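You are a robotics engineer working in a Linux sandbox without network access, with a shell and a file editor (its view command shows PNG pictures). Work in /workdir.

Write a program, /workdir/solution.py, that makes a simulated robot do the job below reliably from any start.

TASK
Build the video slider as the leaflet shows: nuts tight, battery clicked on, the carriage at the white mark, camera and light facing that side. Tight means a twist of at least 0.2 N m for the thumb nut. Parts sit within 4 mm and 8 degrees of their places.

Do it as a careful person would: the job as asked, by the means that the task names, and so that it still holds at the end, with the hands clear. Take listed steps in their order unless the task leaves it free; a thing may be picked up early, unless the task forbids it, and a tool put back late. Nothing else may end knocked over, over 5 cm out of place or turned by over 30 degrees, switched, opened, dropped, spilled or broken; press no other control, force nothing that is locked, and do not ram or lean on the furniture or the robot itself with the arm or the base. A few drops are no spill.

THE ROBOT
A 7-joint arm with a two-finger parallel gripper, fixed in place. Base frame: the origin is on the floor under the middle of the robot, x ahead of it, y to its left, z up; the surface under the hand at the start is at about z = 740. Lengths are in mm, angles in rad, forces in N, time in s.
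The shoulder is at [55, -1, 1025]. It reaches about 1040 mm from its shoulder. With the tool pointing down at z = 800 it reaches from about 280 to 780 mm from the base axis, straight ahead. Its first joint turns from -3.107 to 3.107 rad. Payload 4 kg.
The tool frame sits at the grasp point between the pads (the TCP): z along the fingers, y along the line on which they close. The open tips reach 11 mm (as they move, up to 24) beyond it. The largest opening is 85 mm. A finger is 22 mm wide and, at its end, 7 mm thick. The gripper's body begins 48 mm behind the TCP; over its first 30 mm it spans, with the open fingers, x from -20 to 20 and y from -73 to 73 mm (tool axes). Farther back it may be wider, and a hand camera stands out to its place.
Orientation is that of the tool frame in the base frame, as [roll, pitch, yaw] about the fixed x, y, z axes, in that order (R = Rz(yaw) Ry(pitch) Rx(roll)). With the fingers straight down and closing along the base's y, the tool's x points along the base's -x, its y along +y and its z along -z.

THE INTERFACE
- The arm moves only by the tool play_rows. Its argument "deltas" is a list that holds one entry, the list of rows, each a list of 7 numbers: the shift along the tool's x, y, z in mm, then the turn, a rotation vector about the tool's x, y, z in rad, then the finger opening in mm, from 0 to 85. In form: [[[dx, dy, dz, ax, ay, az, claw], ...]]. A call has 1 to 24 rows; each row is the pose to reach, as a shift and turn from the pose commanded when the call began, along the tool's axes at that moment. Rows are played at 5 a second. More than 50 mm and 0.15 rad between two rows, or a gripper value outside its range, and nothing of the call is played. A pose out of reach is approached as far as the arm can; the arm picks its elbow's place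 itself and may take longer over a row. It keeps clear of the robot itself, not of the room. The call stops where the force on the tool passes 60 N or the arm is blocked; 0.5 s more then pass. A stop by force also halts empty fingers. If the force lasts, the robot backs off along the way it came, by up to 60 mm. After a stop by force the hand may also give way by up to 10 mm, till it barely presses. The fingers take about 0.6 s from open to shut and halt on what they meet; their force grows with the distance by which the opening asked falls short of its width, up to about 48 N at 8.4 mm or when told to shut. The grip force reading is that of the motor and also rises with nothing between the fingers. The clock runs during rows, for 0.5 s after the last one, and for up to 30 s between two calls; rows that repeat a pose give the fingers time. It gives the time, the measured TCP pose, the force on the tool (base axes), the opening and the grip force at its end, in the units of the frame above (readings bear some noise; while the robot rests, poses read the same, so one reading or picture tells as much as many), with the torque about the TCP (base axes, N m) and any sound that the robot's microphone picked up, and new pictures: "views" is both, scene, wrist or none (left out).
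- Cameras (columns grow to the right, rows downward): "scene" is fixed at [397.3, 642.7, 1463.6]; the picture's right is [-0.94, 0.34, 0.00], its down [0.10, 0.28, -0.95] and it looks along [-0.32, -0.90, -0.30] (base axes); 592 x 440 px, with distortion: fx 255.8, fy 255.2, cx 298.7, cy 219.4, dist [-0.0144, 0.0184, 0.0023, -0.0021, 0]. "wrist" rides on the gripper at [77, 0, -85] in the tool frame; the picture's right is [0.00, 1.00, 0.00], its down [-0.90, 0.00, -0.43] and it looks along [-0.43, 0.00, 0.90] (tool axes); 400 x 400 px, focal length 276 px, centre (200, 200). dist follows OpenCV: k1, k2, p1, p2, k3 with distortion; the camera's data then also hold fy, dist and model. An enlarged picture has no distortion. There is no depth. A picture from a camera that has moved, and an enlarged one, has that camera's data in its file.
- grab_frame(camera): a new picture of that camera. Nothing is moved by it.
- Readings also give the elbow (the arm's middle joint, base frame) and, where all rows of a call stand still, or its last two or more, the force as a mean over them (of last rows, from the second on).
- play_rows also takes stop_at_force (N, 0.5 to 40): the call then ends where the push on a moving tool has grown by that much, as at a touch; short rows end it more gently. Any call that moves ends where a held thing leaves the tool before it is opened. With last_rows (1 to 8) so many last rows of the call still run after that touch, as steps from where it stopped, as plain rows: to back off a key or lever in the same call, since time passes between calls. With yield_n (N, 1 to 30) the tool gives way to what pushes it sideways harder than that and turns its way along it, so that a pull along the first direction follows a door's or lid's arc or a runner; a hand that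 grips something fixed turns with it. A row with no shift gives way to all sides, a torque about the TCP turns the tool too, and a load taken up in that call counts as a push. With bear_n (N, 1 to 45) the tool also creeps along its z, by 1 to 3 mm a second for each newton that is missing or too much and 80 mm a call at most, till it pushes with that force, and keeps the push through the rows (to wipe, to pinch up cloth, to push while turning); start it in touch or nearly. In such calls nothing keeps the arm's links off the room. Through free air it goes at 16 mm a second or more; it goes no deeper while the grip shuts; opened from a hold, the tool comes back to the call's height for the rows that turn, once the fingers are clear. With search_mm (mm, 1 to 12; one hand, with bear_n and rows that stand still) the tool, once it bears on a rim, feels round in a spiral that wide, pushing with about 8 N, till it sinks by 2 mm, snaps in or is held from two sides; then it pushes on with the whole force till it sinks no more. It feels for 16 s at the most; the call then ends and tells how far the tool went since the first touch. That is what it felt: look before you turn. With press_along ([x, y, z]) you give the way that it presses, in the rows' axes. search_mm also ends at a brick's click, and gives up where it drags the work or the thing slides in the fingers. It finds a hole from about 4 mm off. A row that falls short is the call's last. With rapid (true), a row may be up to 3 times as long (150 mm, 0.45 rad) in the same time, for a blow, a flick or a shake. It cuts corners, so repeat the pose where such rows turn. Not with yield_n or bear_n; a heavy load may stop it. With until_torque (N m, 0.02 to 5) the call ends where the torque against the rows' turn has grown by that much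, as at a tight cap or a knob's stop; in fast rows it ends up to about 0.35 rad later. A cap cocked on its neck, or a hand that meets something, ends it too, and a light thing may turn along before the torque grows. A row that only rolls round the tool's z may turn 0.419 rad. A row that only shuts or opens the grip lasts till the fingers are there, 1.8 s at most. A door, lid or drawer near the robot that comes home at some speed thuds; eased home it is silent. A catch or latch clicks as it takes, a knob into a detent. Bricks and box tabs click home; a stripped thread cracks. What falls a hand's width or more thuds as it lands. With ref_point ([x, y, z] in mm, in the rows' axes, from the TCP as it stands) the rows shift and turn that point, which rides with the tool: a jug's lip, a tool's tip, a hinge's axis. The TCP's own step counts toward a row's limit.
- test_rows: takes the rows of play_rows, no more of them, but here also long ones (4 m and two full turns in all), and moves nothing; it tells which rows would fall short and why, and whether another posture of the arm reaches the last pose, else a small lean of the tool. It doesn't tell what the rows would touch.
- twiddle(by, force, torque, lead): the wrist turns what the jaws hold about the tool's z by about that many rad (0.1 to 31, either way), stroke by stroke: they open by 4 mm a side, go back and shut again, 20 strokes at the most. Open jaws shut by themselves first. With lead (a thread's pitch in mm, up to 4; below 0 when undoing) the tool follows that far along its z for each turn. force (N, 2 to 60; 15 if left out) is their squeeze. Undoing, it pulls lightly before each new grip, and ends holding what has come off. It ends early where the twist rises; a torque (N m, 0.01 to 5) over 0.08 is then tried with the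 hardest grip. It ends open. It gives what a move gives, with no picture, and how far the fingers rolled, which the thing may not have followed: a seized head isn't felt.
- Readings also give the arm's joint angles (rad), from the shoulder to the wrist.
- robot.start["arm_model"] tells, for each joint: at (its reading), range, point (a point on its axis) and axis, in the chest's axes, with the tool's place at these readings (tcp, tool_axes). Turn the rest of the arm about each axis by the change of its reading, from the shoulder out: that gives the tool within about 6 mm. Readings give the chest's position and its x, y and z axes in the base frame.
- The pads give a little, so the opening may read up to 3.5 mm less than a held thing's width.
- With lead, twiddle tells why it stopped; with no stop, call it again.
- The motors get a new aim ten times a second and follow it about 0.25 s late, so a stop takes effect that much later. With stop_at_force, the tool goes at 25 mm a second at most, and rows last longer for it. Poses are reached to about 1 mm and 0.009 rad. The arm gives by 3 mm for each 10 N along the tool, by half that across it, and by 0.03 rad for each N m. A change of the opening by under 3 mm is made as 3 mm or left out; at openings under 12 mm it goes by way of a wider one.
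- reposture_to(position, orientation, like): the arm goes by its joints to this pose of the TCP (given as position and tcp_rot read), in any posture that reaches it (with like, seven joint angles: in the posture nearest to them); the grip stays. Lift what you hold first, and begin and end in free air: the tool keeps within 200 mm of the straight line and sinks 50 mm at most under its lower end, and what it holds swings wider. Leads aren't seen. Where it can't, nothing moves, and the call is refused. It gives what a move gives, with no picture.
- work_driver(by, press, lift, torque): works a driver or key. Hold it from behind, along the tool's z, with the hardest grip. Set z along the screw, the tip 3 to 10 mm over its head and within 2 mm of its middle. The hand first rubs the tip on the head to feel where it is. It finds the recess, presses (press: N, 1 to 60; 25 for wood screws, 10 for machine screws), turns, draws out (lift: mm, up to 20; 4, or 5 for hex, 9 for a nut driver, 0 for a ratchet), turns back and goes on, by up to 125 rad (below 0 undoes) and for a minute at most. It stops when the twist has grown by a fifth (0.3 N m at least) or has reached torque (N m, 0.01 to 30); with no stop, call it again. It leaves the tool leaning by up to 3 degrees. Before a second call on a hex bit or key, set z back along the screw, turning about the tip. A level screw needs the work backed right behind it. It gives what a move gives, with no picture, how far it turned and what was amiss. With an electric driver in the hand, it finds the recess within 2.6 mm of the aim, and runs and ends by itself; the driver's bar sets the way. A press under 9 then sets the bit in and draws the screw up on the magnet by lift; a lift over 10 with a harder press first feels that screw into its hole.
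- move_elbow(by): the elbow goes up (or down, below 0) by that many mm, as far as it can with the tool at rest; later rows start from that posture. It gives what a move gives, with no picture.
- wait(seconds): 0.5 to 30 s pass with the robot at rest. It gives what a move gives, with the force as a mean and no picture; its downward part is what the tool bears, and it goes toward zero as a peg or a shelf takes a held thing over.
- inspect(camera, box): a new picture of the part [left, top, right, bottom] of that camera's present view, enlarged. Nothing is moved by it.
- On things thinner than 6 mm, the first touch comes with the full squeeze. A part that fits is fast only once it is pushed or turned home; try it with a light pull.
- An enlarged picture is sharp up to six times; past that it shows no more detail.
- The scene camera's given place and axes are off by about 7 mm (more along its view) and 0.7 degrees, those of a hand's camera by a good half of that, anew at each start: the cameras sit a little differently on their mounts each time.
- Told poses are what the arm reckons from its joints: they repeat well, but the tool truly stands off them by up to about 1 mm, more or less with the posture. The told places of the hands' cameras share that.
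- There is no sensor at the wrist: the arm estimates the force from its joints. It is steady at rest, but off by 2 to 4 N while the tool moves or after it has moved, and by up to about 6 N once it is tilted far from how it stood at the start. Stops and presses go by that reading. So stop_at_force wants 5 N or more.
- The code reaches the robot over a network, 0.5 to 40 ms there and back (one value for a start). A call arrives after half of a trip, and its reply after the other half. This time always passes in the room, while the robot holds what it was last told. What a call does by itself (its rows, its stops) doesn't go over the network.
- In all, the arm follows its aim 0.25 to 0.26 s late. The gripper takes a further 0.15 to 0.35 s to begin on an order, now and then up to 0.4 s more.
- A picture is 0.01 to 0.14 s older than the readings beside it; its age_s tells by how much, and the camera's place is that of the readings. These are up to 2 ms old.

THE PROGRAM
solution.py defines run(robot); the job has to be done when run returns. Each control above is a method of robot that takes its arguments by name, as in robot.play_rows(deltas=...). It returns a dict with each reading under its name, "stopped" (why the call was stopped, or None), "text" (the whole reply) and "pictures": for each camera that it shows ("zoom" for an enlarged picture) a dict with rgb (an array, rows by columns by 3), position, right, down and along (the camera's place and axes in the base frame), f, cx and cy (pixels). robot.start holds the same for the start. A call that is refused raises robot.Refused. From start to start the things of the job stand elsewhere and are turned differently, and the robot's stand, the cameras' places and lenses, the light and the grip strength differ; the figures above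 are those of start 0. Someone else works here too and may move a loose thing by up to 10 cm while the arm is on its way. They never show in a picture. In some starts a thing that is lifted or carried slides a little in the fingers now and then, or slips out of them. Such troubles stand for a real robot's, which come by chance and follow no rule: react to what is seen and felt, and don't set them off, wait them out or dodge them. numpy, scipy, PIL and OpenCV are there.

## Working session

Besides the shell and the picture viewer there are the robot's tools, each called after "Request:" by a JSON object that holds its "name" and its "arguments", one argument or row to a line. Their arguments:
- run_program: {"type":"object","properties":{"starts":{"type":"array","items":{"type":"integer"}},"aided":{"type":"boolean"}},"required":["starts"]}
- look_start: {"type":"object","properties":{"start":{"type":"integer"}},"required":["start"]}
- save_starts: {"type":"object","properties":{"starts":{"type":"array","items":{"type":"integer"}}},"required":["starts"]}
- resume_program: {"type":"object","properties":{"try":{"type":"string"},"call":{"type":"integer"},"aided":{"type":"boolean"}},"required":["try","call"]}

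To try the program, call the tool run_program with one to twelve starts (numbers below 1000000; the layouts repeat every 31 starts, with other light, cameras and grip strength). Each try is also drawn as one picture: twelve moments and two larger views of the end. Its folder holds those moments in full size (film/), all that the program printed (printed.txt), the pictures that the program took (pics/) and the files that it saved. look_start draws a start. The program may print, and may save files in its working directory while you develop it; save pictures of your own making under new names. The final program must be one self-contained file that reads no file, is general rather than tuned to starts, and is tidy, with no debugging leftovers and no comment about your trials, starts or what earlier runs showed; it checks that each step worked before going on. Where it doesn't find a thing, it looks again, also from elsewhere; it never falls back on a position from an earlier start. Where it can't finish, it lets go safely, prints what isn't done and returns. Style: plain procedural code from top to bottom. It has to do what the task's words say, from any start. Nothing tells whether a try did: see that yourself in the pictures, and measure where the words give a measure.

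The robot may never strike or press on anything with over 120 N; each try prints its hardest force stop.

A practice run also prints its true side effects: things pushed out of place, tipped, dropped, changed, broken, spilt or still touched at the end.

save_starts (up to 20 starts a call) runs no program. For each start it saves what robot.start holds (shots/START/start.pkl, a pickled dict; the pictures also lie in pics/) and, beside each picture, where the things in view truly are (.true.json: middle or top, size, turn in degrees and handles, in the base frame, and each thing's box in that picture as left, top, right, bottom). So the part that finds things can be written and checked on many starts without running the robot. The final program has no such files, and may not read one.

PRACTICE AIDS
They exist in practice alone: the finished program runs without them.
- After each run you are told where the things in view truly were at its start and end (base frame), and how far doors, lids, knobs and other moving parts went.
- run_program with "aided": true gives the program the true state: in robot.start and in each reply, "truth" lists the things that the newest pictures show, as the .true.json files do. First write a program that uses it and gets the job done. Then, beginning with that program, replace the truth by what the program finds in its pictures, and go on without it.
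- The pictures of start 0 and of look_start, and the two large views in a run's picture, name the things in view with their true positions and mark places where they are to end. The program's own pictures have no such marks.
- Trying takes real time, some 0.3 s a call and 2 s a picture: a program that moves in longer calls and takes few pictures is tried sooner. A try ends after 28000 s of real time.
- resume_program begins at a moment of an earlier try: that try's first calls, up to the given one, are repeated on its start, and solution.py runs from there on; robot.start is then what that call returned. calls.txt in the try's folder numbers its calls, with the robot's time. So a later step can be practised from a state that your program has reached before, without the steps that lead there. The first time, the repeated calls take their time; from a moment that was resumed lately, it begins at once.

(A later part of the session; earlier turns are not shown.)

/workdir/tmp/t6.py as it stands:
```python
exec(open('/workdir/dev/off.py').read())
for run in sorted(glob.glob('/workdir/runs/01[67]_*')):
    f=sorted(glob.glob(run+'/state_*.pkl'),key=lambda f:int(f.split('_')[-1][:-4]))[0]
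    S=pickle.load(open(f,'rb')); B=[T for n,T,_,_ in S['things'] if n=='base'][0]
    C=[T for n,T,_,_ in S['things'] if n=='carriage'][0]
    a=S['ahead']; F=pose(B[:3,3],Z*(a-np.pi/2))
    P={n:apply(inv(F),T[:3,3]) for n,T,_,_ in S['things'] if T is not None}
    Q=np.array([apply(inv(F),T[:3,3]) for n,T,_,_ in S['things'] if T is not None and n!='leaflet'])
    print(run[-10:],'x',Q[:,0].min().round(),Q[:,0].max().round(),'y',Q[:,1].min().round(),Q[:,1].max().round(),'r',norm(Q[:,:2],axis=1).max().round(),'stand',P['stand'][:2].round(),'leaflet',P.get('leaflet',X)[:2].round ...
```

Request:
{"name": "run_program", "arguments": {
  "starts": [20,21,22,23,24,25,26,27,28,29]
}}

```text
start 20: the program ran to its end; ended at 2075 s after 830 calls; force stops 0; side effects: none; picture: runs/036_start20/film.png
truly, at the start (base frame, mm): slider base middle [490.0, 363.0, 770.0], turned -47.0 degrees; rod saddle middle [169.0, 395.0, 750.0], turned -43.0 degrees; slider rod middle [221.0, 239.0, 747.0], turned 133.0 degrees; rod clamp middle [229.0, 572.0, 748.0], turned -27.0 degrees; rod saddle middle [272.0, 403.0, 750.0], turned 162.0 degrees; slider rod middle [344.0, 238.0, 759.0], turned -45.0 degrees; rod clamp middle [431.0, 594.0, 748.0], turned -126.0 degrees; carriage middle [396.0, 286.0, 753.0], turned -46.0 degrees; bubble level middle [482.0, 627.0, 748.0], turned 35.0 degrees; camera riser middle [150.0, 476.0, 756.0], turned -155.0 degrees; mini camera middle [640.0, 182.0, 764.0], turned -50.0 degrees; accessory post middle [526.0, 87.0, 780.0], turned -42.0 degrees; accessory post middle [574.0, 44.0, 780.0], turned -42.0 degrees; memory drive middle [703.0, 220.0, 766.0], turned -136.0 degrees; microphone middle [728.0, 139.0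, 770.0], turned 149.0 degrees; windscreen middle [662.0, 8.0, 761.0], turned -62.0 degrees
truly, at the end (base frame, mm): slider base middle [490.0, 363.0, 770.0], turned -47.0 degrees; rod saddle middle [599.0, 247.0, 762.0], turned -47.0 degrees; slider rod middle [477.0, 351.0, 772.0], turned -47.0 degrees; rod clamp middle [382.0, 479.0, 780.0], turned -49.0 degrees; rod saddle middle [381.0, 479.0, 762.0], turned 133.0 degrees; slider rod middle [503.0, 376.0, 772.0], turned 133.0 degrees; rod clamp middle [599.0, 248.0, 780.0], turned 132.0 degrees; carriage middle [491.0, 363.0, 787.0], turned -47.0 degrees; bubble level middle [458.0, 398.0, 803.0], turned -23.0 degrees; camera riser middle [491.0, 364.0, 808.0], turned 133.0 degrees; mini camera middle [487.0, 359.0, 840.0], turned -47.0 degrees; accessory post middle [436.0, 422.0, 819.0], turned -47.0 degrees; accessory post middle [546.0, 305.0, 819.0], turned -137.0 degrees; memory drive middle [522.0, 329.0, 810.0], turned 133.0 degrees; microphone middle [436.0, 422.0, 868.0], turned 133.0 degrees; windscreen middle [436.0, 422.0, 889.0], turned 107.0 degrees
Trouble: a move was stopped (stopped in row 5: the held thing left the tool; the commanded pose is now the measured one).
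Trouble: a move was stopped (stopped in row 4: the held thing left the tool; the commanded pose is now the measured one).
Trouble: the nut is no longer where it was.
The slider is built.

start 21: the program ran to its end; ended at 2048 s after 801 calls; force stops 0; side effects: none; picture: runs/036_start21/film.png
truly, at the start (base frame, mm): slider base middle [434.0, -389.0, 770.0], turned -136.0 degrees; rod saddle middle [488.0, -77.0, 750.0], turned 23.0 degrees; slider rod middle [287.0, -235.0, 759.0], turned -132.0 degrees; rod clamp middle [728.0, -197.0, 748.0], turned -162.0 degrees; rod saddle middle [559.0, -58.0, 750.0], turned 75.0 degrees; slider rod middle [322.0, -267.0, 759.0], turned -132.0 degrees; rod clamp middle [540.0, -149.0, 748.0], turned 17.0 degrees; carriage middle [365.0, -330.0, 753.0], turned -137.0 degrees; bubble level middle [615.0, -274.0, 748.0], turned 70.0 degrees; camera riser middle [497.0, -455.0, 756.0], turned -78.0 degrees; mini camera middle [316.0, -600.0, 764.0], turned -114.0 degrees; accessory post middle [151.0, -464.0, 780.0], turned -139.0 degrees; accessory post middle [103.0, -506.0, 780.0], turned -139.0 degrees; memory drive middle [277.0, -428.0, 766.0], turned 67.0 degrees; microphone middle [374.0, -774.0, 770.0], turned -8.0 degrees; windscreen middle [-18.0, -577.0, 761.0], turned 127.0 degrees
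truly, at the end (base frame, mm): slider base middle [434.0, -389.0, 770.0], turned -136.0 degrees; rod saddle middle [321.0, -500.0, 762.0], turned -136.0 degrees; slider rod middle [446.0, -403.0, 772.0], turned -136.0 degrees; rod clamp middle [548.0, -278.0, 780.0], turned 43.0 degrees; rod saddle middle [548.0, -279.0, 762.0], turned -136.0 degrees; slider rod middle [422.0, -376.0, 772.0], turned 44.0 degrees; rod clamp middle [320.0, -500.0, 780.0], turned -138.0 degrees; carriage middle [436.0, -389.0, 787.0], turned -136.0 degrees; camera riser middle [436.0, -389.0, 808.0], turned -136.0 degrees; mini camera middle [432.0, -384.0, 840.0], turned -136.0 degrees; accessory post middle [493.0, -333.0, 819.0], turned 134.0 degrees; accessory post middle [378.0, -445.0, 819.0], turned -46.0 degrees; memory drive middle [403.0, -421.0, 810.0], turned 44.0 degrees; microphone middle [493.0, -334.0, 868.0], turned 45.0 degrees; windscreen middle [493.0, -334.0, 889.0], turned 132.0 degrees; cube light middle [375.0, -442.0, 860.0], turned -136.0 degrees
Trouble: the clamp is no longer where it was.
The slider is built.

start 22: the program ran to its end; ended at 1868 s after 749 calls; force stops 0; side effects: none; picture: runs/036_start22/film.png
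truly, at the start (base frame, mm): slider base middle [521.0, -429.0, 770.0], turned -140.0 degrees; rod saddle middle [633.0, -137.0, 750.0], turned -93.0 degrees; slider rod middle [335.0, -229.0, 759.0], turned -134.0 degrees; rod clamp middle [732.0, -265.0, 748.0], turned -4.0 degrees; rod saddle middle [563.0, -15.0, 750.0], turned -139.0 degrees; slider rod middle [370.0, -262.0, 759.0], turned -134.0 degrees; rod clamp middle [522.0, -199.0, 748.0], turned 153.0 degrees; carriage middle [406.0, -361.0, 753.0], turned -141.0 degrees; bubble level middle [682.0, -392.0, 748.0], turned -51.0 degrees; camera riser middle [508.0, -80.0, 756.0], turned 31.0 degrees; mini camera middle [365.0, -604.0, 764.0], turned -144.0 degrees; accessory post middle [223.0, -463.0, 780.0], turned -135.0 degrees; accessory post middle [177.0, -509.0, 780.0], turned -135.0 degrees; memory drive middle [218.0, -630.0, 766.0], turned -41.0 degrees; microphone middle [303.0, -650.0, 770.0], turned -99.0 degrees; windscreen middle [242.0, -737.0, 761.0], turned 79.0 degrees
truly, at the end (base frame, mm): slider base middle [521.0, -429.0, 770.0], turned -140.0 degrees; rod saddle middle [643.0, -326.0, 762.0], turned -140.0 degrees; slider rod middle [533.0, -443.0, 772.0], turned -140.0 degrees; rod clamp middle [401.0, -532.0, 780.0], turned 38.0 degrees; rod saddle middle [399.0, -532.0, 762.0], turned 40.0 degrees; slider rod middle [510.0, -416.0, 772.0], turned -140.0 degrees; rod clamp middle [643.0, -326.0, 780.0], turned -142.0 degrees; carriage middle [522.0, -430.0, 787.0], turned -140.0 degrees; bubble level middle [559.0, -398.0, 803.0], turned -153.0 degrees; mini camera middle [518.0, -425.0, 840.0], turned -140.0 degrees; accessory post middle [461.0, -481.0, 819.0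], turned -49.0 degrees; memory drive middle [487.0, -460.0, 810.0], turned -140.0 degrees; microphone middle [584.0, -378.0, 868.0], turned -140.0 degrees; windscreen middle [583.0, -378.0, 889.0], turned 145.0 degrees; cube light middle [459.0, -478.0, 860.0], turned -140.0 degrees; colour filter middle [452.0, -469.0, 870.0], turned 40.0 degrees
The slider is built.

start 23: the program ran to its end; ended at 4087 s after 2677 calls; force stops 0; side effects: none; picture: runs/036_start23/film.png
truly, at the start (base frame, mm): slider base middle [448.0, -392.0, 770.0], turned -135.0 degrees; rod saddle middle [570.0, -121.0, 750.0], turned -171.0 degrees; slider rod middle [294.0, -193.0, 759.0], turned -135.0 degrees; rod clamp middle [573.0, -400.0, 748.0], turned -87.0 degrees; rod saddle middle [478.0, -144.0, 750.0], turned 131.0 degrees; slider rod middle [327.0, -227.0, 759.0], turned -135.0 degrees; rod clamp middle [598.0, -47.0, 748.0], turned 25.0 degrees; carriage middle [401.0, -281.0, 753.0], turned -134.0 degrees; bubble level middle [546.0, 32.0, 748.0], turned -90.0 degrees; camera riser middle [636.0, -206.0, 756.0], turned -172.0 degrees; mini camera middle [275.0, -563.0, 764.0], turned 93.0 degrees; accessory post middle [185.0, -406.0, 780.0], turned -127.0 degrees; accessory post middle [146.0, -458.0, 780.0], turned -127.0 degrees; memory drive middle [106.0, -563.0, 766.0], turned -168.0 degrees; microphone middle [219.0, -638.0, 770.0], turned -124.0 degrees; windscreen middle [499.0, -484.0, 761.0], turned -65.0 degrees
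truly, at the end (base frame, mm): slider base middle [445.0, -390.0, 770.0], turned -137.0 degrees; rod saddle middle [560.0, -282.0, 762.0], turned -136.0 degrees; slider rod middle [455.0, -407.0, 779.0], turned 43.0 degrees; rod clamp middle [573.0, -400.0, 748.0], turned -87.0 degrees; rod saddle middle [330.0, -500.0, 762.0], turned 44.0 degrees; slider rod middle [431.0, -379.0, 779.0], turned -137.0 degrees; rod clamp middle [586.0, -58.0, 748.0], turned 27.0 degrees; carriage middle [401.0, -281.0, 753.0], turned -134.0 degrees; bubble level middle [546.0, 32.0, 748.0], turned -90.0 degrees; camera riser middle [636.0, -206.0, 756.0], turned -172.0 degrees; mini camera middle [275.0, -563.0, 764.0], turned 93.0 degrees; accessory post middle [185.0, -406.0, 780.0], turned -127.0 degrees; accessory post middle [146.0, -458.0, 780.0], turned -127.0 degrees; memory drive middle [106.0, -563.0, 766.0], turned -168.0 degrees; microphone middle [219.0, -638.0, 770.0], turned -124.0 degrees; windscreen middle [499.0, -484.0, 761.0], turned -65.0 degrees
Trouble: the saddle is no longer where it was.
Trouble: the saddle does not go in.
Trouble: the saddle is no longer where it was.
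Trouble: the saddle does not go in.
Trouble: the clamp is no longer where it was.
Trouble: the clamp does not go in.
Trouble: the clamp does not go in.
Trouble: the clamp does not go in.
Trouble: the clamp does not go in.
Trouble: the clamp does not go in.
Trouble: the clamp does not go in.
Trouble: the clamp does not go in.
Not done: right clamp, left clamp, right nut, left nut, carriage, level, riser, drive, left post, right post, camera, light, microphone, battery, filter, windscreen.

start 24: the program ran to its end; ended at 1986 s after 785 calls; force stops 0; side effects: none; picture: runs/036_start24/film.png
truly, at the start (base frame, mm): slider base middle [480.0, -466.0, 770.0], turned -137.0 degrees; rod saddle middle [496.0, -61.0, 750.0], turned 14.0 degrees; slider rod middle [290.0, -279.0, 759.0], turned -136.0 degrees; rod clamp middle [492.0, -239.0, 748.0], turned -112.0 degrees; rod saddle middle [672.0, -144.0, 750.0], turned -128.0 degrees; slider rod middle [324.0, -314.0, 759.0], turned -136.0 degrees; rod clamp middle [733.0, -277.0, 748.0], turned 104.0 degrees; carriage middle [398.0, -368.0, 753.0], turned -126.0 degrees; bubble level middle [683.0, -325.0, 748.0], turned 26.0 degrees; camera riser middle [596.0, -198.0, 756.0], turned -30.0 degrees; mini camera middle [343.0, -682.0, 764.0], turned 66.0 degrees; accessory post middle [155.0, -512.0, 780.0], turned -131.0 degrees; accessory post middle [112.0, -560.0, 780.0], turned -131.0 degrees; memory drive middle [5.0, -554.0, 766.0], turned 133.0 degrees; microphone middle [257.0, -605.0, 770.0], turned 47.0 degrees; windscreen middle [283.0, -780.0, 761.0], turned 83.0 degrees
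truly, at the end (base frame, mm): slider base middle [480.0, -465.0, 770.0], turned -137.0 degrees; rod saddle middle [364.0, -573.0, 762.0], turned 43.0 degrees; slider rod middle [491.0, -479.0, 772.0], turned -137.0 degrees; rod clamp middle [364.0, -574.0, 780.0], turned -139.0 degrees; rod saddle middle [596.0, -357.0, 762.0], turned 43.0 degrees; slider rod middle [468.0, -452.0, 772.0], turned 43.0 degrees; rod clamp middle [596.0, -357.0, 780.0], turned -139.0 degrees; carriage middle [481.0, -465.0, 787.0], turned -137.0 degrees; mini camera middle [477.0, -461.0, 840.0], turned -137.0 degrees; accessory post middle [540.0, -411.0, 819.0], turned 43.0 degrees; accessory post middle [422.0, -520.0, 819.0], turned 133.0 degrees; memory drive middle [448.0, -497.0, 810.0], turned -137.0 degrees; microphone middle [540.0, -411.0, 868.0], turned -47.0 degrees; windscreen middle [540.0, -411.0, 889.0], turned 91.0 degrees; cube light middle [420.0, -517.0, 860.0], turned -137.0 degrees; colour filter middle [412.0, -509.0, 870.0], turned -137.0 degrees
Trouble: the level is no longer where it was.
The slider is built.

start 25: the program ran to its end; ended at 1993 s after 786 calls; force stops 0; side effects: none; picture: runs/036_start25/film.png
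truly, at the start (base frame, mm): slider base middle [403.0, -438.0, 770.0], turned -135.0 degrees; rod saddle middle [603.0, -154.0, 750.0], turned -142.0 degrees; slider rod middle [215.0, -281.0, 759.0], turned -137.0 degrees; rod clamp middle [493.0, -99.0, 748.0], turned 24.0 degrees; rod saddle middle [525.0, -206.0, 750.0], turned -175.0 degrees; slider rod middle [248.0, -316.0, 759.0], turned -137.0 degrees; rod clamp middle [449.0, -247.0, 748.0], turned 81.0 degrees; carriage middle [345.0, -340.0, 753.0], turned -136.0 degrees; bubble level middle [457.0, -496.0, 748.0], turned -118.0 degrees; camera riser middle [600.0, -264.0, 756.0], turned 2.0 degrees; mini camera middle [256.0, -681.0, 764.0], turned 152.0 degrees; accessory post middle [122.0, -503.0, 780.0], turned -133.0 degrees; accessory post middle [78.0, -551.0, 780.0], turned -133.0 degrees; memory drive middle [204.0, -444.0, 766.0], turned -177.0 degrees; microphone middle [335.0, -711.0, 770.0], turned 96.0 degrees; windscreen middle [99.0, -777.0, 761.0], turned -73.0 degrees
truly, at the end (base frame, mm): slider base middle [403.0, -439.0, 770.0], turned -135.0 degrees; rod saddle middle [515.0, -327.0, 762.0], turned 45.0 degrees; slider rod middle [416.0, -452.0, 772.0], turned -135.0 degrees; rod clamp middle [291.0, -551.0, 780.0], turned 43.0 degrees; rod saddle middle [291.0, -552.0, 762.0], turned -135.0 degrees; slider rod middle [391.0, -426.0, 772.0], turned 45.0 degrees; rod clamp middle [516.0, -326.0, 780.0], turned -137.0 degrees; carriage middle [404.0, -439.0, 787.0], turned -135.0 degrees; bubble level middle [438.0, -404.0, 803.0], turned 160.0 degrees; camera riser middle [405.0, -439.0, 808.0], turned -135.0 degrees; mini camera middle [400.0, -435.0, 840.0], turned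 -134.0 degrees; accessory post middle [461.0, -382.0, 819.0], turned -45.0 degrees; accessory post middle [348.0, -495.0, 819.0], turned -45.0 degrees; memory drive middle [372.0, -471.0, 810.0], turned 45.0 degrees; microphone middle [461.0, -382.0, 868.0], turned 135.0 degrees; windscreen middle [461.0, -383.0, 889.0], turned -33.0 degrees
The slider is built.

start 26: the program ran to its end; ended at 2989 s after 1702 calls; force stops 0; side effects: none; picture: runs/036_start26/film.png
truly, at the start (base frame, mm): slider base middle [509.0, -474.0, 770.0], turned -135.0 degrees; rod saddle middle [505.0, -157.0, 750.0], turned 155.0 degrees; slider rod middle [346.0, -310.0, 759.0], turned -135.0 degrees; rod clamp middle [696.0, -258.0, 748.0], turned -120.0 degrees; rod saddle middle [601.0, -167.0, 750.0], turned 147.0 degrees; slider rod middle [314.0, -289.0, 747.0], turned -133.0 degrees; rod clamp middle [561.0, -91.0, 748.0], turned -14.0 degrees; carriage middle [390.0, -437.0, 753.0], turned -129.0 degrees; bubble level middle [693.0, -350.0, 748.0], turned -2.0 degrees; camera riser middle [538.0, -237.0, 756.0], turned 100.0 degrees; mini camera middle [352.0, -711.0, 764.0], turned 21.0 degrees; accessory post middle [262.0, -552.0, 780.0], turned -133.0 degrees; accessory post middle [218.0, -599.0, 780.0], turned -133.0 degrees; memory drive middle [266.0, -800.0, 766.0], turned 158.0 degrees; microphone middle [622.0, -482.0, 770.0], turned 103.0 degrees; windscreen middle [434.0, -671.0, 761.0], turned -114.0 degrees
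truly, at the end (base frame, mm): slider base middle [509.0, -474.0, 770.0], turned -135.0 degrees; rod saddle middle [621.0, -361.0, 762.0], turned -135.0 degrees; slider rod middle [522.0, -487.0, 772.0], turned -135.0 degrees; rod clamp middle [622.0, -361.0, 780.0], turned -136.0 degrees; rod saddle middle [396.0, -587.0, 762.0], turned -135.0 degrees; slider rod middle [497.0, -461.0, 772.0], turned 45.0 degrees; rod clamp middle [397.0, -586.0, 780.0], turned 43.0 degrees; carriage middle [509.0, -475.0, 787.0], turned -135.0 degrees; bubble level middle [543.0, -441.0, 803.0], turned -147.0 degrees; camera riser middle [509.0, -476.0, 808.0], turned 45.0 degrees; mini camera middle [504.0, -471.0, 840.0], turned -135.0 degrees; accessory post middle [565.0, -418.0, 819.0], turned -134.0 degrees; accessory post middle [453.0, -532.0, 819.0], turned -46.0 degrees; memory drive middle [477.0, -508.0, 810.0], turned -135.0 degrees; microphone middle [566.0, -418.0, 868.0], turned 138.0 degrees; windscreen middle [434.0, -671.0, 761.0], turned -114.0 degrees
Trouble: a move was stopped (stopped in row 9: the held thing left the tool; the commanded pose is now the measured one).
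Trouble: the filter cannot be found.
Trouble: the filter cannot be found.
Trouble: the filter cannot be found.
Trouble: the filter cannot be found.
Trouble: the filter cannot be found.
Trouble: the filter cannot be found.
Trouble: the filter cannot be found.
Not done: filter, windscreen.

start 27: the program ran to its end; ended at 828 s after 364 calls; force stops 0; side effects: none; picture: runs/036_start27/film.png
truly, at the start (base frame, mm): slider base middle [544.0, -368.0, 770.0], turned -135.0 degrees; rod saddle middle [694.0, -106.0, 750.0], turned 62.0 degrees; slider rod middle [381.0, -192.0, 759.0], turned -131.0 degrees; rod clamp middle [891.0, -297.0, 748.0], turned 84.0 degrees; rod saddle middle [589.0, -93.0, 750.0], turned 148.0 degrees; slider rod middle [530.0, -480.0, 747.0], turned 47.0 degrees; rod clamp middle [637.0, 4.0, 748.0], turned 56.0 degrees; carriage middle [480.0, -286.0, 753.0], turned -132.0 degrees; bubble level middle [711.0, -321.0, 748.0], turned 31.0 degrees; camera riser middle [652.0, -157.0, 756.0], turned 115.0 degrees; mini camera middle [365.0, -395.0, 764.0], turned 111.0 degrees; accessory post middle [257.0, -401.0, 780.0], turned -124.0 degrees; accessory post middle [221.0, -455.0, 780.0], turned -124.0 degrees; memory drive middle [350.0, -553.0, 766.0], turned -84.0 degrees; microphone middle [159.0, -570.0, 770.0], turned -24.0 degrees; windscreen middle [104.0, -471.0, 761.0], turned 179.0 degrees
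truly, at the end (base frame, mm): slider base middle [544.0, -368.0, 770.0], turned -135.0 degrees; rod saddle middle [432.0, -480.0, 762.0], turned 45.0 degrees; slider rod middle [557.0, -381.0, 772.0], turned -135.0 degrees; rod clamp middle [898.0, -301.0, 748.0], turned 85.0 degrees; rod saddle middle [657.0, -256.0, 762.0], turned -135.0 degrees; slider rod middle [531.0, -356.0, 772.0], turned 45.0 degrees; rod clamp middle [432.0, -481.0, 781.0], turned 45.0 degrees; carriage middle [480.0, -286.0, 753.0], turned -132.0 degrees; bubble level middle [711.0, -321.0, 748.0], turned 31.0 degrees; camera riser middle [652.0, -157.0, 756.0], turned 115.0 degrees; mini camera middle [365.0, -395.0, 764.0], turned 111.0 degrees; accessory post middle [257.0, -401.0, 780.0], turned -124.0 degrees; accessory post middle [221.0, -455.0, 780.0], turned -124.0 degrees; memory drive middle [350.0, -553.0, 766.0], turned -84.0 degrees; microphone middle [159.0, -570.0, 770.0], turned -24.0 degrees; windscreen middle [104.0, -471.0, 761.0], turned 179.0 degrees
Trouble: the clamp cannot be gripped.
Trouble: the clamp cannot be gripped.
Trouble: the clamp cannot be gripped.
Trouble: the clamp cannot be gripped.
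Trouble: the clamp cannot be gripped.
Trouble: the clamp cannot be gripped.
Trouble: the clamp cannot be gripped.
Trouble: the clamp cannot be gripped.
Not done: left clamp, right nut, left nut, carriage, level, riser, drive, left post, right post, camera, light, microphone, battery, filter, windscreen.

start 28: the program ran to its end; ended at 2039 s after 851 calls; force stops 0; side effects: none; picture: runs/036_start28/film.png
truly, at the start (base frame, mm): slider base middle [537.0, -441.0, 770.0], turned -136.0 degrees; rod saddle middle [672.0, -110.0, 750.0], turned -139.0 degrees; slider rod middle [386.0, -259.0, 759.0], turned -134.0 degrees; rod clamp middle [851.0, -390.0, 748.0], turned 32.0 degrees; rod saddle middle [633.0, -171.0, 750.0], turned 126.0 degrees; slider rod middle [420.0, -293.0, 759.0], turned -134.0 degrees; rod clamp middle [863.0, -295.0, 748.0], turned -114.0 degrees; carriage middle [486.0, -352.0, 753.0], turned -135.0 degrees; bubble level middle [606.0, -255.0, 748.0], turned -8.0 degrees; camera riser middle [754.0, -319.0, 756.0], turned -53.0 degrees; mini camera middle [397.0, -634.0, 764.0], turned -1.0 degrees; accessory post middle [227.0, -507.0, 780.0], turned -121.0 degrees; accessory post middle [193.0, -562.0, 780.0], turned -121.0 degrees; memory drive middle [216.0, -669.0, 766.0], turned 141.0 degrees; microphone middle [362.0, -758.0, 770.0], turned 82.0 degrees; windscreen middle [534.0, -567.0, 761.0], turned -11.0 degrees
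truly, at the end (base frame, mm): slider base middle [537.0, -440.0, 770.0], turned -136.0 degrees; rod saddle middle [652.0, -330.0, 762.0], turned -136.0 degrees; slider rod middle [525.0, -427.0, 772.0], turned 44.0 degrees; rod clamp middle [422.0, -550.0, 780.0], turned 42.0 degrees; rod saddle middle [422.0, -550.0, 762.0], turned 44.0 degrees; slider rod middle [550.0, -454.0, 772.0], turned 44.0 degrees; rod clamp middle [653.0, -331.0, 780.0], turned -138.0 degrees; carriage middle [538.0, -440.0, 787.0], turned -136.0 degrees; bubble level middle [573.0, -407.0, 803.0], turned -107.0 degrees; camera riser middle [539.0, -440.0, 808.0], turned -136.0 degrees; mini camera middle [534.0, -436.0, 840.0], turned -136.0 degrees; accessory post middle [596.0, -385.0, 819.0], turned 134.0 degrees; accessory post middle [480.0, -496.0, 819.0], turned 44.0 degrees; memory drive middle [505.0, -472.0, 810.0], turned -137.0 degrees; microphone middle [596.0, -385.0, 868.0], turned 134.0 degrees; windscreen middle [596.0, -385.0, 889.0], turned 6.0 degrees
Trouble: a move was stopped (stopped in row 14: the held thing left the tool; the commanded pose is now the measured one).
The slider is built.

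start 29: the program ran to its end; ended at 2128 s after 843 calls; force stops 0; side effects: none; picture: runs/036_start29/film.png
truly, at the start (base frame, mm): slider base middle [504.0, -410.0, 770.0], turned -132.0 degrees; rod saddle middle [564.0, -112.0, 750.0], turned -63.0 degrees; slider rod middle [334.0, -253.0, 759.0], turned -132.0 degrees; rod clamp middle [537.0, -211.0, 748.0], turned 50.0 degrees; rod saddle middle [628.0, -198.0, 750.0], turned -101.0 degrees; slider rod middle [369.0, -286.0, 759.0], turned -132.0 degrees; rod clamp middle [743.0, -213.0, 748.0], turned -160.0 degrees; carriage middle [429.0, -332.0, 753.0], turned -133.0 degrees; bubble level middle [643.0, -97.0, 748.0], turned -135.0 degrees; camera riser middle [677.0, -263.0, 756.0], turned -33.0 degrees; mini camera middle [315.0, -588.0, 764.0], turned 91.0 degrees; accessory post middle [208.0, -448.0, 780.0], turned -131.0 degrees; accessory post middle [165.0, -497.0, 780.0], turned -131.0 degrees; memory drive middle [443.0, -601.0, 766.0], turned -168.0 degrees; microphone middle [572.0, -455.0, 770.0], turned -91.0 degrees; windscreen middle [259.0, -638.0, 761.0], turned 134.0 degrees
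truly, at the end (base frame, mm): slider base middle [504.0, -410.0, 770.0], turned -132.0 degrees; rod saddle middle [611.0, -292.0, 762.0], turned 48.0 degrees; slider rod middle [491.0, -398.0, 772.0], turned -132.0 degrees; rod clamp middle [611.0, -292.0, 780.0], turned 46.0 degrees; rod saddle middle [397.0, -527.0, 762.0], turned -132.0 degrees; slider rod middle [517.0, -422.0, 772.0], turned -132.0 degrees; rod clamp middle [397.0, -528.0, 780.0], turned 46.0 degrees; carriage middle [505.0, -409.0, 787.0], turned -132.0 degrees; bubble level middle [538.0, -374.0, 803.0], turned -155.0 degrees; camera riser middle [505.0, -410.0, 808.0], turned 138.0 degrees; mini camera middle [501.0, -405.0, 840.0], turned -132.0 degrees; accessory post middle [559.0, -350.0, 819.0], turned -132.0 degrees; accessory post middle [452.0, -469.0, 819.0], turned -132.0 degrees; memory drive middle [474.0, -444.0, 810.0], turned 48.0 degrees; microphone middle [560.0, -350.0, 868.0], turned -42.0 degrees; windscreen middle [560.0, -350.0, 889.0], turned -37.0 degrees
Trouble: the saddle is no longer where it was.
The slider is built.
```

```bash
cd /workdir && cp -r src tmp/src_036; ls runs/036_start23 runs/036_start26 | head -30; ls runs/036_start23/pics | wc -l; ls runs/036_start26/pics | wc -l;  ls runs/036_start27/pics | wc -l; head -5 runs/036_start23/calls.txt
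```

```text
runs/036_start23:
calls.txt
film
film.png
pics
printed.txt
solution.py

runs/036_start26:
calls.txt
film
film.png
pics
printed.txt
solution.py
1314
1878
292
1 2.4 s play_rows
2 2.4 s grab_frame
3 6.4 s play_rows
4 6.4 s grab_frame
5 9.1 s play_rows
```

View /workdir/runs/036_start23/film.png

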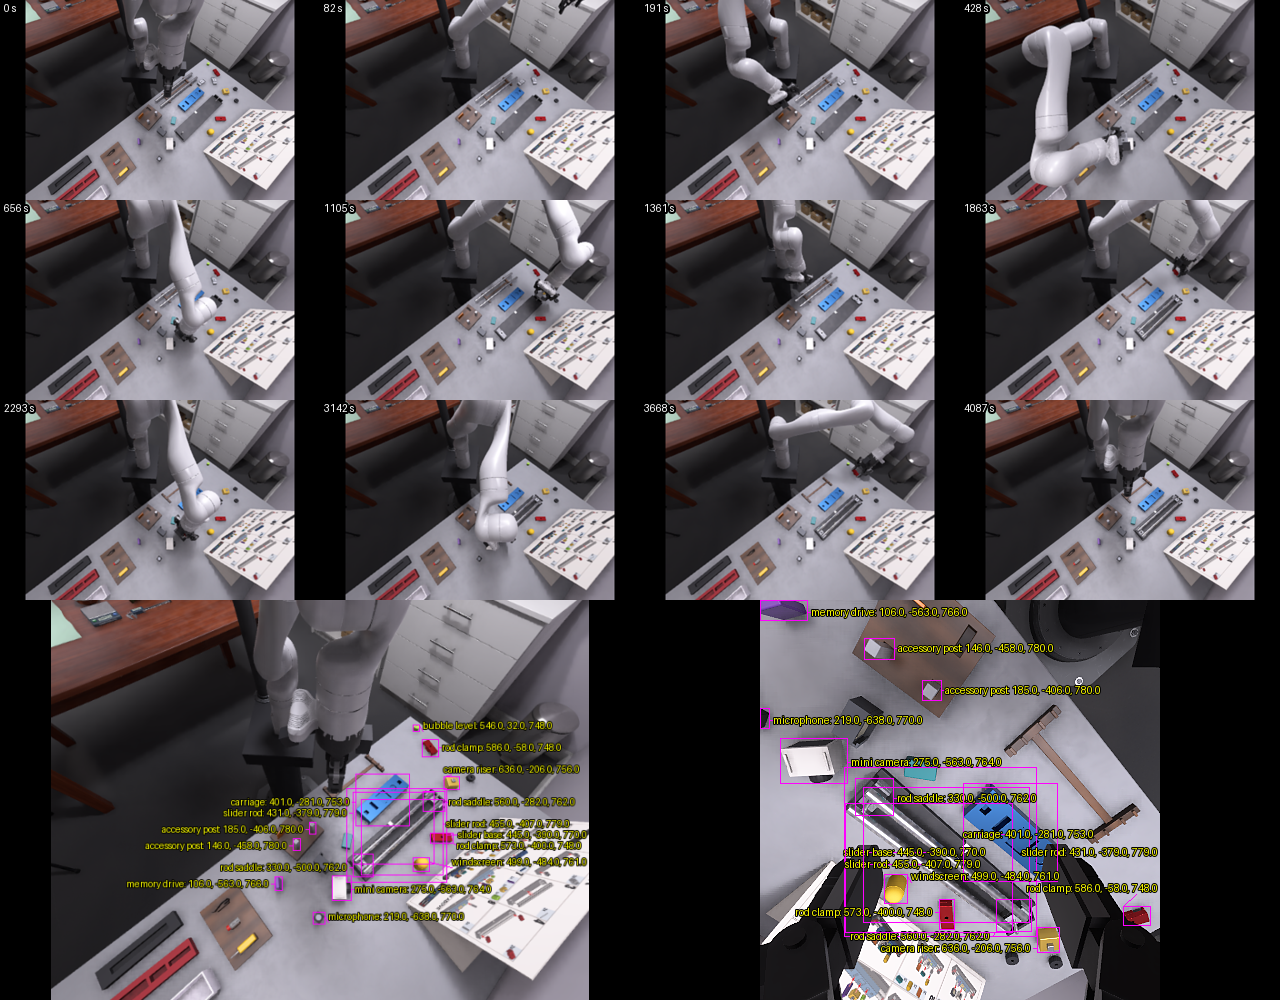

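View /workdir/runs/036_start26/film.png

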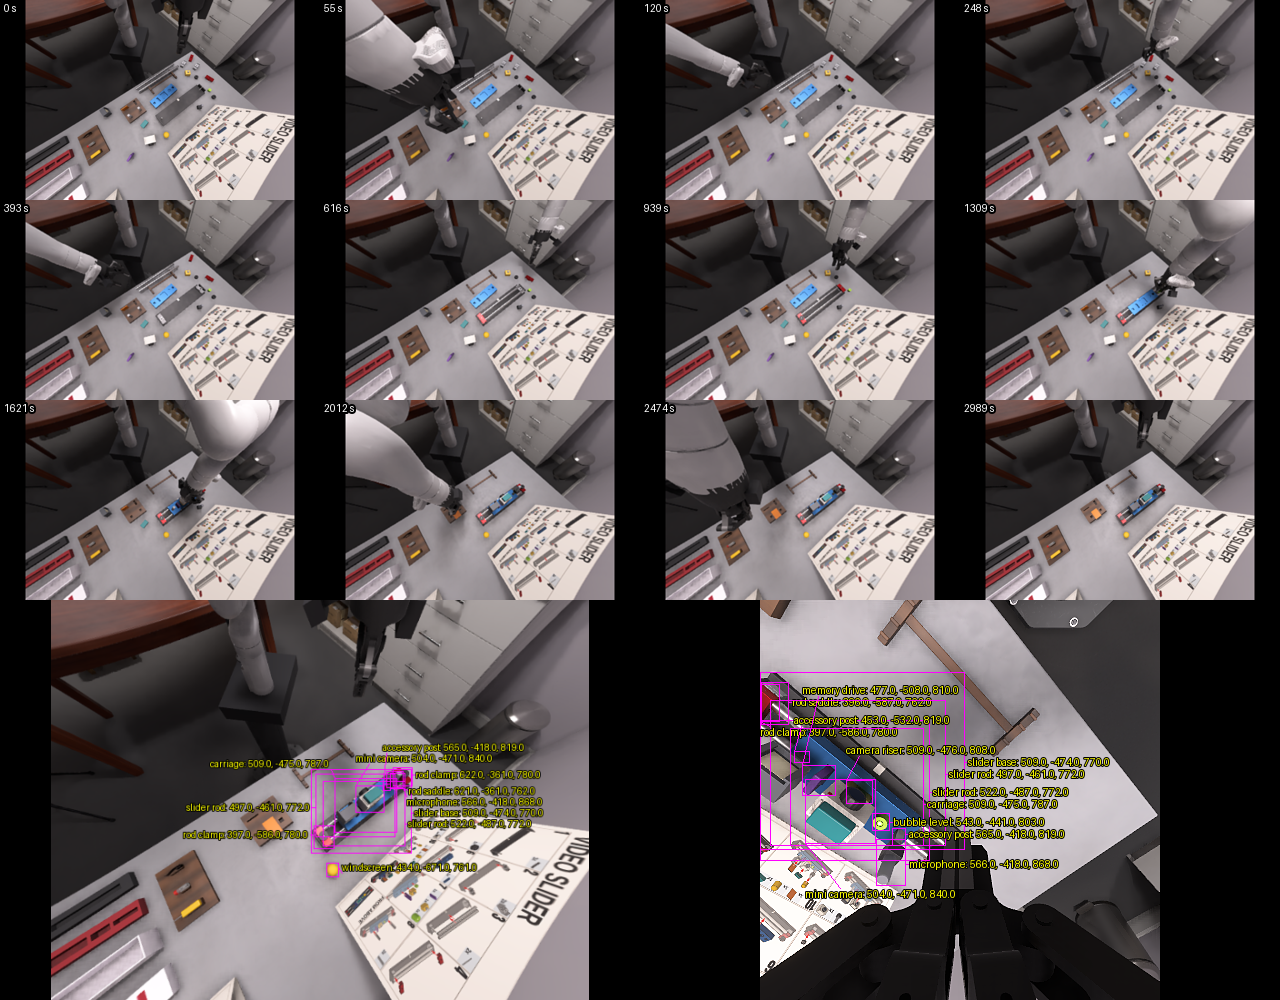

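View /workdir/runs/036_start27/film.png

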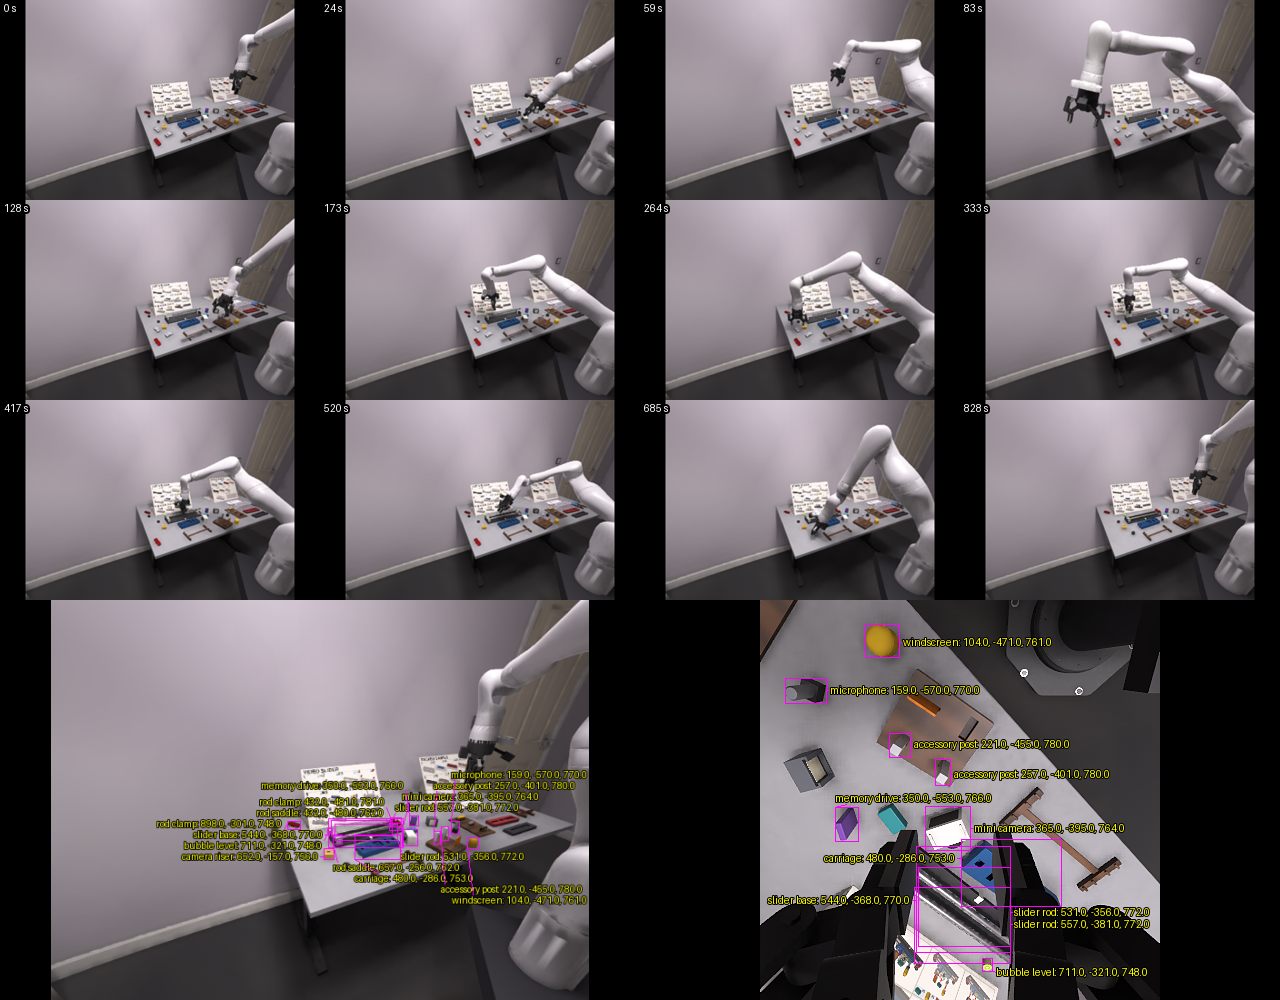

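```bash
cd /workdir && cat dev/devlog.py && cat dev/e7.py && cat dev/t6.py && cat dev/raw.py
```

```text
# ======================= development only
import pickle, time, traceback, os
np.set_printoptions(suppress=True, precision=2, linewidth=220)
DEV = SimpleNamespace(calls=0, time=0.0, records=[], truth={}, last=None, t0=time.time(), n=0, pics=0)


class Counting:
    def __init__(self, robot):
        self.robot, self.start, self.Refused = robot, robot.start, robot.Refused

    def __getattr__(self, name):
        def call(**kw):
            r = getattr(self.robot, name)(**kw)
            DEV.calls += 1
            DEV.time = r.get('time', DEV.time) or DEV.time
            DEV.last = r if 'wrist_force' in r else DEV.last
            DEV.pics += len(r.get('pictures') or ())
            if r.get('truth'): DEV.truth = r['truth']
            if 'sound' in r['text'].lower() or 'hear' in r['text'].lower(): log('SOUND', {k: v for k, v in r.items() if 'sound' in k or 'hear' in k} or r['text'])
            return r
        return call


def fmt(v):
    if isinstance(v, (float, np.floating)): return f'{v:.2f}'
    if isinstance(v, np.ndarray): return '[' + ' '.join(f'{x:.2f}'.rstrip('0').rstrip('.') for x in v.ravel()) + ']'
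    if isinstance(v, (list, tuple)): return '(' + ' '.join(fmt(x) for x in v) + ')'
    return str(v)


def log(*a):
    with open('log.txt', 'a') as f: print(f'#{DEV.calls} {DEV.time:.0f}s', *[fmt(v) for v in a], file=f)


def log_stop(reply, options):
    if 'out of reach' in reply['text']: log('OUT OF REACH', [l for l in reply['text'].split('\n') if 'out of reach' in l], vars(posture(state.tool)), reply['joint angles'])
    if reply['stopped'] and not options: log('STOP', reply['stopped'][:50], reply['position'])


def log_short(reached, e):
    p = posture(state.aim)
    if not reached: log('SHORT', e[:3, 3], turn_of(e), p.stretch, p.swivel, p.bend, p.roll, np.array(DEV.last['joint angles']))


def log_picture(p):
    p.call, p.index, p.folder = DEV.calls, DEV.pics - 1, os.getcwd()


def brief(p):
    return {k: v for k, v in vars(p).items() if k not in ('smooth', 'cache')}


def name_of(body):
    return next(n for n, k in KINDS.items() if k.body is body)


def true_error(part, T):
    names = {'base': 'slider base', 'rod': 'slider rod', 'camera': 'mini camera'}
    m = apply(T, part.body.middle)
    e = [m - t['centre'] for t in DEV.truth if names.get(part.name, part.name) in t['name']]
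    return min(e, key=norm) if e else ''


def log_fit(tag, part, found, T, pictures, others, *more, quiet=False):
    DEV.n += 1
    with open('fits.pkl', 'ab') as f:
        pickle.dump(dict(n=DEV.n, tag=tag, name=part.name, q=found, T=T, before=part.T, pictures=[brief(p) for p in pictures], mount=state.mount,
                         cast=state.cast, others=[(name_of(b), U) for b, U in others]), f)
    if not quiet: log(f'fit{DEV.n}', tag, part.name, 'q', found, T[:3, 3].round(1), *more, true_error(part, T))


def log_hold(picture, best):
    H = inv(picture.tool) @ best[1]; m = state.held.grip.middle
    d = apply(H, m) - apply(state.hold, m); r = (turn_of(H @ inv(state.hold)) * 1000).round()
    log_fit('hold', state.held, *best, [picture], blockers_of(state.held), quiet=True)
    log(f'fit{DEV.n} hold', 'SLID' if norm(d) > 1.2 or norm(r) > 25 or best[0] < 0.45 else 'firm', state.held.name, best[0], d.round(1), r, 'true', tool_error(picture))


def tool_error(picture):
    e = true_error(state.held, picture.tool @ state.hold)
    return e if isinstance(e, str) else (-e @ picture.tool[:3, :3]).round(1)


def log_plan(part, way, pictures):
    if not pictures and way: return
    if way is None: return log('plan', part.name, 'none')
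    A, B = way.source @ way.approach, way.target @ way.hold
    log('plan', part.name, 'skew', turn_of(inv(way.hold) @ way.approach), 'width', way.grip.width, 'open', way.opening, 'tcp', way.hold[:3, 3], 'tilt', np.arccos(min(1, -A[2, 2])), np.arccos(min(1, -B[2, 2])),
        'roll', posture(A).roll, posture(B).roll, 'stretch', round(posture(A).stretch), round(posture(B).stretch))


def log_miss(tag, goal, reply=None):
    E = inv(goal) @ state.tool @ state.hold
    log(tag, E[:3, 3], (turn_of(E) * 1000).round(), 'F', DEV.last['wrist_force'], 'op', state.opening, (reply['stopped'] or '')[:60] if reply else '')


def log_sides(results):
    if len(results) > 2: log('sides', *[x for s, q, T in sorted(results, key=first)[::-1][:5] for x in (round(s, 1), q, T[2, :3].round(1), '|')])


def log_mark(tag):
    log('=====', tag, f'real {time.time() - DEV.t0:.0f} cpu {time.process_time():.0f}')
    index = {id(t): k for k, t in enumerate(state.things)}
    snap = dict(calls=DEV.calls, mount=state.mount, cast=state.cast, gaps=state.camera_gaps, ahead=state.ahead, claw=state.claw, aim=state.aim,
                things=[(t.name, t.T, index.get(id(t.host)), t.seat) for t in state.things], built={k: index[id(t)] for k, t in state.built.items()},
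                overview=[brief(p) for p in getattr(state, 'overview', [])], extra={k: getattr(state, k) for k in ('work_area', 'home', 'centre') if hasattr(state, k)})
    pickle.dump(snap, open(f'state_{DEV.calls}.pkl', 'wb'))


def log_begin():
    if RESUME:
        snap = pickle.loads(RESUME)
        vars(state).update(mount=snap['mount'], cast=snap['cast'], camera_gaps=snap['gaps'], ahead=snap['ahead'], claw=snap['claw'], aim=snap['aim'], **snap['extra'])
        state.things = [thing(n, T) for n, T, _, _ in snap['things']]
        for t, (_, _, h, seat) in zip(state.things, snap['things']):
            t.host, t.seat = None if h is None else state.things[h], seat
        state.overview = []
        state.centre = getattr(state, 'centre', state.things[1].T[:3, 3])
        for m in snap.get('overview', []):
            files = sorted((f for f in os.listdir(m['folder'] + '/pics') if f.endswith('.png') and not f.startswith('000_')), key=lambda f: int(f.split('_')[0]))
            state.overview.append(SimpleNamespace(**m, cache={}, smooth=cv2.GaussianBlur(cv2.imread(m['folder'] + '/pics/' + files[m['index']])[..., ::-1].astype(np.float32), (0, 0), .8)))
        state.built = {k: state.things[i] for k, i in snap['built'].items()}
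        globals()['survey'] = lambda: None
        for k in state.built: STEPS.pop(k, None)


plain_run = run


def run(robot):
    robot = Counting(robot)
    if RESUME:
        DEV.calls = pickle.loads(RESUME)['calls']; DEV.pics = len(robot.start.get('pictures') or ())
        robot.start = {'arm_model': {'point': [[60, 0, 0]]}, **robot.start, 'pictures': robot.grab_frame(camera='wrist')['pictures']}
    try:
        (experiment if 'experiment' in globals() else plain_run)(robot)
    except Exception:
        log('CRASH', traceback.format_exc())
        print('CRASH', traceback.format_exc()[-300:])
def experiment(robot):
    """Lets parts fall on the way, to practise the recovery."""
    global play, set_in
    begin(robot)
    rng = np.random.default_rng(int(abs(sum(robot.start['position'])) * 10) + SALT)
    chosen = set(rng.choice(list(STEPS), COUNT, replace=False, p=np.array([WEIGHT.get(j.name, 1.0) for j in STEPS.values()]) / sum(WEIGHT.get(j.name, 1.0) for j in STEPS.values())))
    real_play, real_set_in = play, set_in
    DEV.drop = DEV.armed = False

    def play(path, **options):
        if not DEV.armed or len(path) < 12 or not state.held:
            return real_play(path, **options)
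        DEV.armed = False
        d = np.array([norm((T - path[0])[:2, 3]) for T in path])
        k = int(np.argmax(d > max(5, rng.uniform(0, 1) * min(170, 0.7 * d[-1]))))
        real_play(path[:k])
        state.claw = min(85.0, state.held.grip.width + 14.0)
        real_play([path[k]] * 4)
        log('DROPPED', state.held.name, (state.tool @ state.hold)[:3, 3].round())
        set_claw(0)
        raise Trouble('dropped ' + state.held.name)

    def set_in(*a):
        DEV.armed, DEV.drop = DEV.drop, False
        return real_set_in(*a)

    if not state.things: insist(survey, tries=2)
    state.built['base'] = named('base')[0]
    failed = []
    def forced(t):
        locate(t); T = t.T; ok = nudge(t); locate(t); log('NUDGED', t.name, ok, (t.T - T)[:3, 3], t.T[2, :3])
    loose = [t for t in state.things if t.kind.grips and t.T is not None and t.kind.play is FLAT and lowest(t.body, t.T) < BENCH + 3]
    for t in sorted(loose, key=lambda t: gap_to(t.body, t.T, blockers_of(t)) - 30 * (t.name == 'rod'))[:2]: insist(forced, t, tries=1)
    for title, job in STEPS.items():
        if title in state.built or job.host not in state.built: continue
        log_mark(title)
        DEV.drop = title in chosen
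        part = min((t for t in named(job.name) if t.host is None), key=lambda t: (t.T is None, t.fell))
        if insist(build_in, part, job, tries=4): state.built[title] = part
        else:
            failed.append(title)
            if job.name in ('saddle', 'rod'): break
    log_mark('centre')
    if 'carriage' in state.built: insist(centre, state.built['carriage'], tries=2)
    log_mark('end')
    insist(travel, state.home)
    print('failed', failed)
SALT, COUNT, WEIGHT = 2, 5, {'rod': 0.4, 'saddle': 0.5, 'clamp': 0.6, 'nut': 0.6, 'post': 0.6, 'filter': 1.2}
"""plan the fetch for a logged examine record: t6.py RUN:START:n[:r] ..."""
src=open('/workdir/dev/mc2.py').read().split('for k,(title')[0].replace('int(sys.argv[1])','0'); exec(src)
examine=lambda *a:None
for a in sys.argv[1:]:
    b=a.split(':'); run=folder(':'.join(b[:2])); r=records(run)[int(b[2])]; pics,others=revive(run,r)
    fs=sorted(glob.glob(run+'/state_*.pkl'),key=lambda f:int(f.split('_')[-1][:-4]))
    f=[f for f in fs if int(f.split('_')[-1][:-4])<pics[0].call][-1]; restore(f); state.work_area=pickle.load(open(f,'rb'))['extra']['work_area']
    part=min([t for t in named(r['name'])],key=lambda t:any(n==t.name and np.allclose(U,t.T,atol=3) for n,U in r['others']))
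    part.fell=True; part.T=recognise(part,r['T'],pics[:2],others)[1] if 'r' in b[3:] else r['T']
    if play_of(part.kind,part.T) is LOOSE: part.T=laid(part.body,part.T)
    job=next(j for t,j in STEPS.items() if j.name==part.name and t not in state.built); host=state.built[job.host]
    if 'f' in b[3:]: part.alike,part.T=spins(2),part.T@part.kind.alike[-1]
    if 'k' in b[3:]: named('rack')[0].T=None; c=named('carriage')[0]; c.T=moved(c.T,unit((c.T-part.T)[:3,3]*(1,1,0))*-gap_to(part.body,part.T,[(c.body,c.T)]))
    trace.clear(); t0=time.time()
    try: fetch(part,[host.T@job.seat@S for S in part.alike],job.entry+10); res='ok'
    except Trouble as e: res='FAIL'
    print(a,res,part.name,r['T'][2,:3].round(1),trace,f'{time.time()-t0:.0f}s',flush=True)
import sys,glob,cv2,numpy as np,re
# raw.py RUN:START call_from call_to [cols] [scale] [stride]: the pictures taken between two calls
a=sys.argv[1].split(':'); run=glob.glob(f'/workdir/runs/{int(a[0]):03d}_'+('start'+a[1] if a[1:] else '*'))[0]
calls=[int(l.split()[0].strip('.:')) for l in open(run+'/calls.txt') if re.search('grab_frame|inspect',l)]
fs=sorted((f for f in glob.glob(run+'/pics/*.png') if '/000_' not in f),key=lambda f:int(f.split('/')[-1].split('_')[0]))
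cols=int(sys.argv[4]) if sys.argv[4:] else 3; sc=float(sys.argv[5]) if sys.argv[5:] else 1; st=int(sys.argv[6]) if sys.argv[6:] else 1
ims=[]
for c,f in [(c,f) for c,f in zip(calls,fs) if int(sys.argv[2])<=c<=int(sys.argv[3])][::st]:
    im=cv2.resize(cv2.imread(f),(int(400*sc),)*2,interpolation=cv2.INTER_AREA); cv2.putText(im,str(c),(2,12),0,.45,(0,255,255),1); ims.append(im)
while len(ims)%cols: ims.append(ims[0]*0)
cv2.imwrite('/workdir/tmp/a.png',np.vstack([np.hstack(ims[i:i+cols]) for i in range(0,len(ims),cols)]))
```

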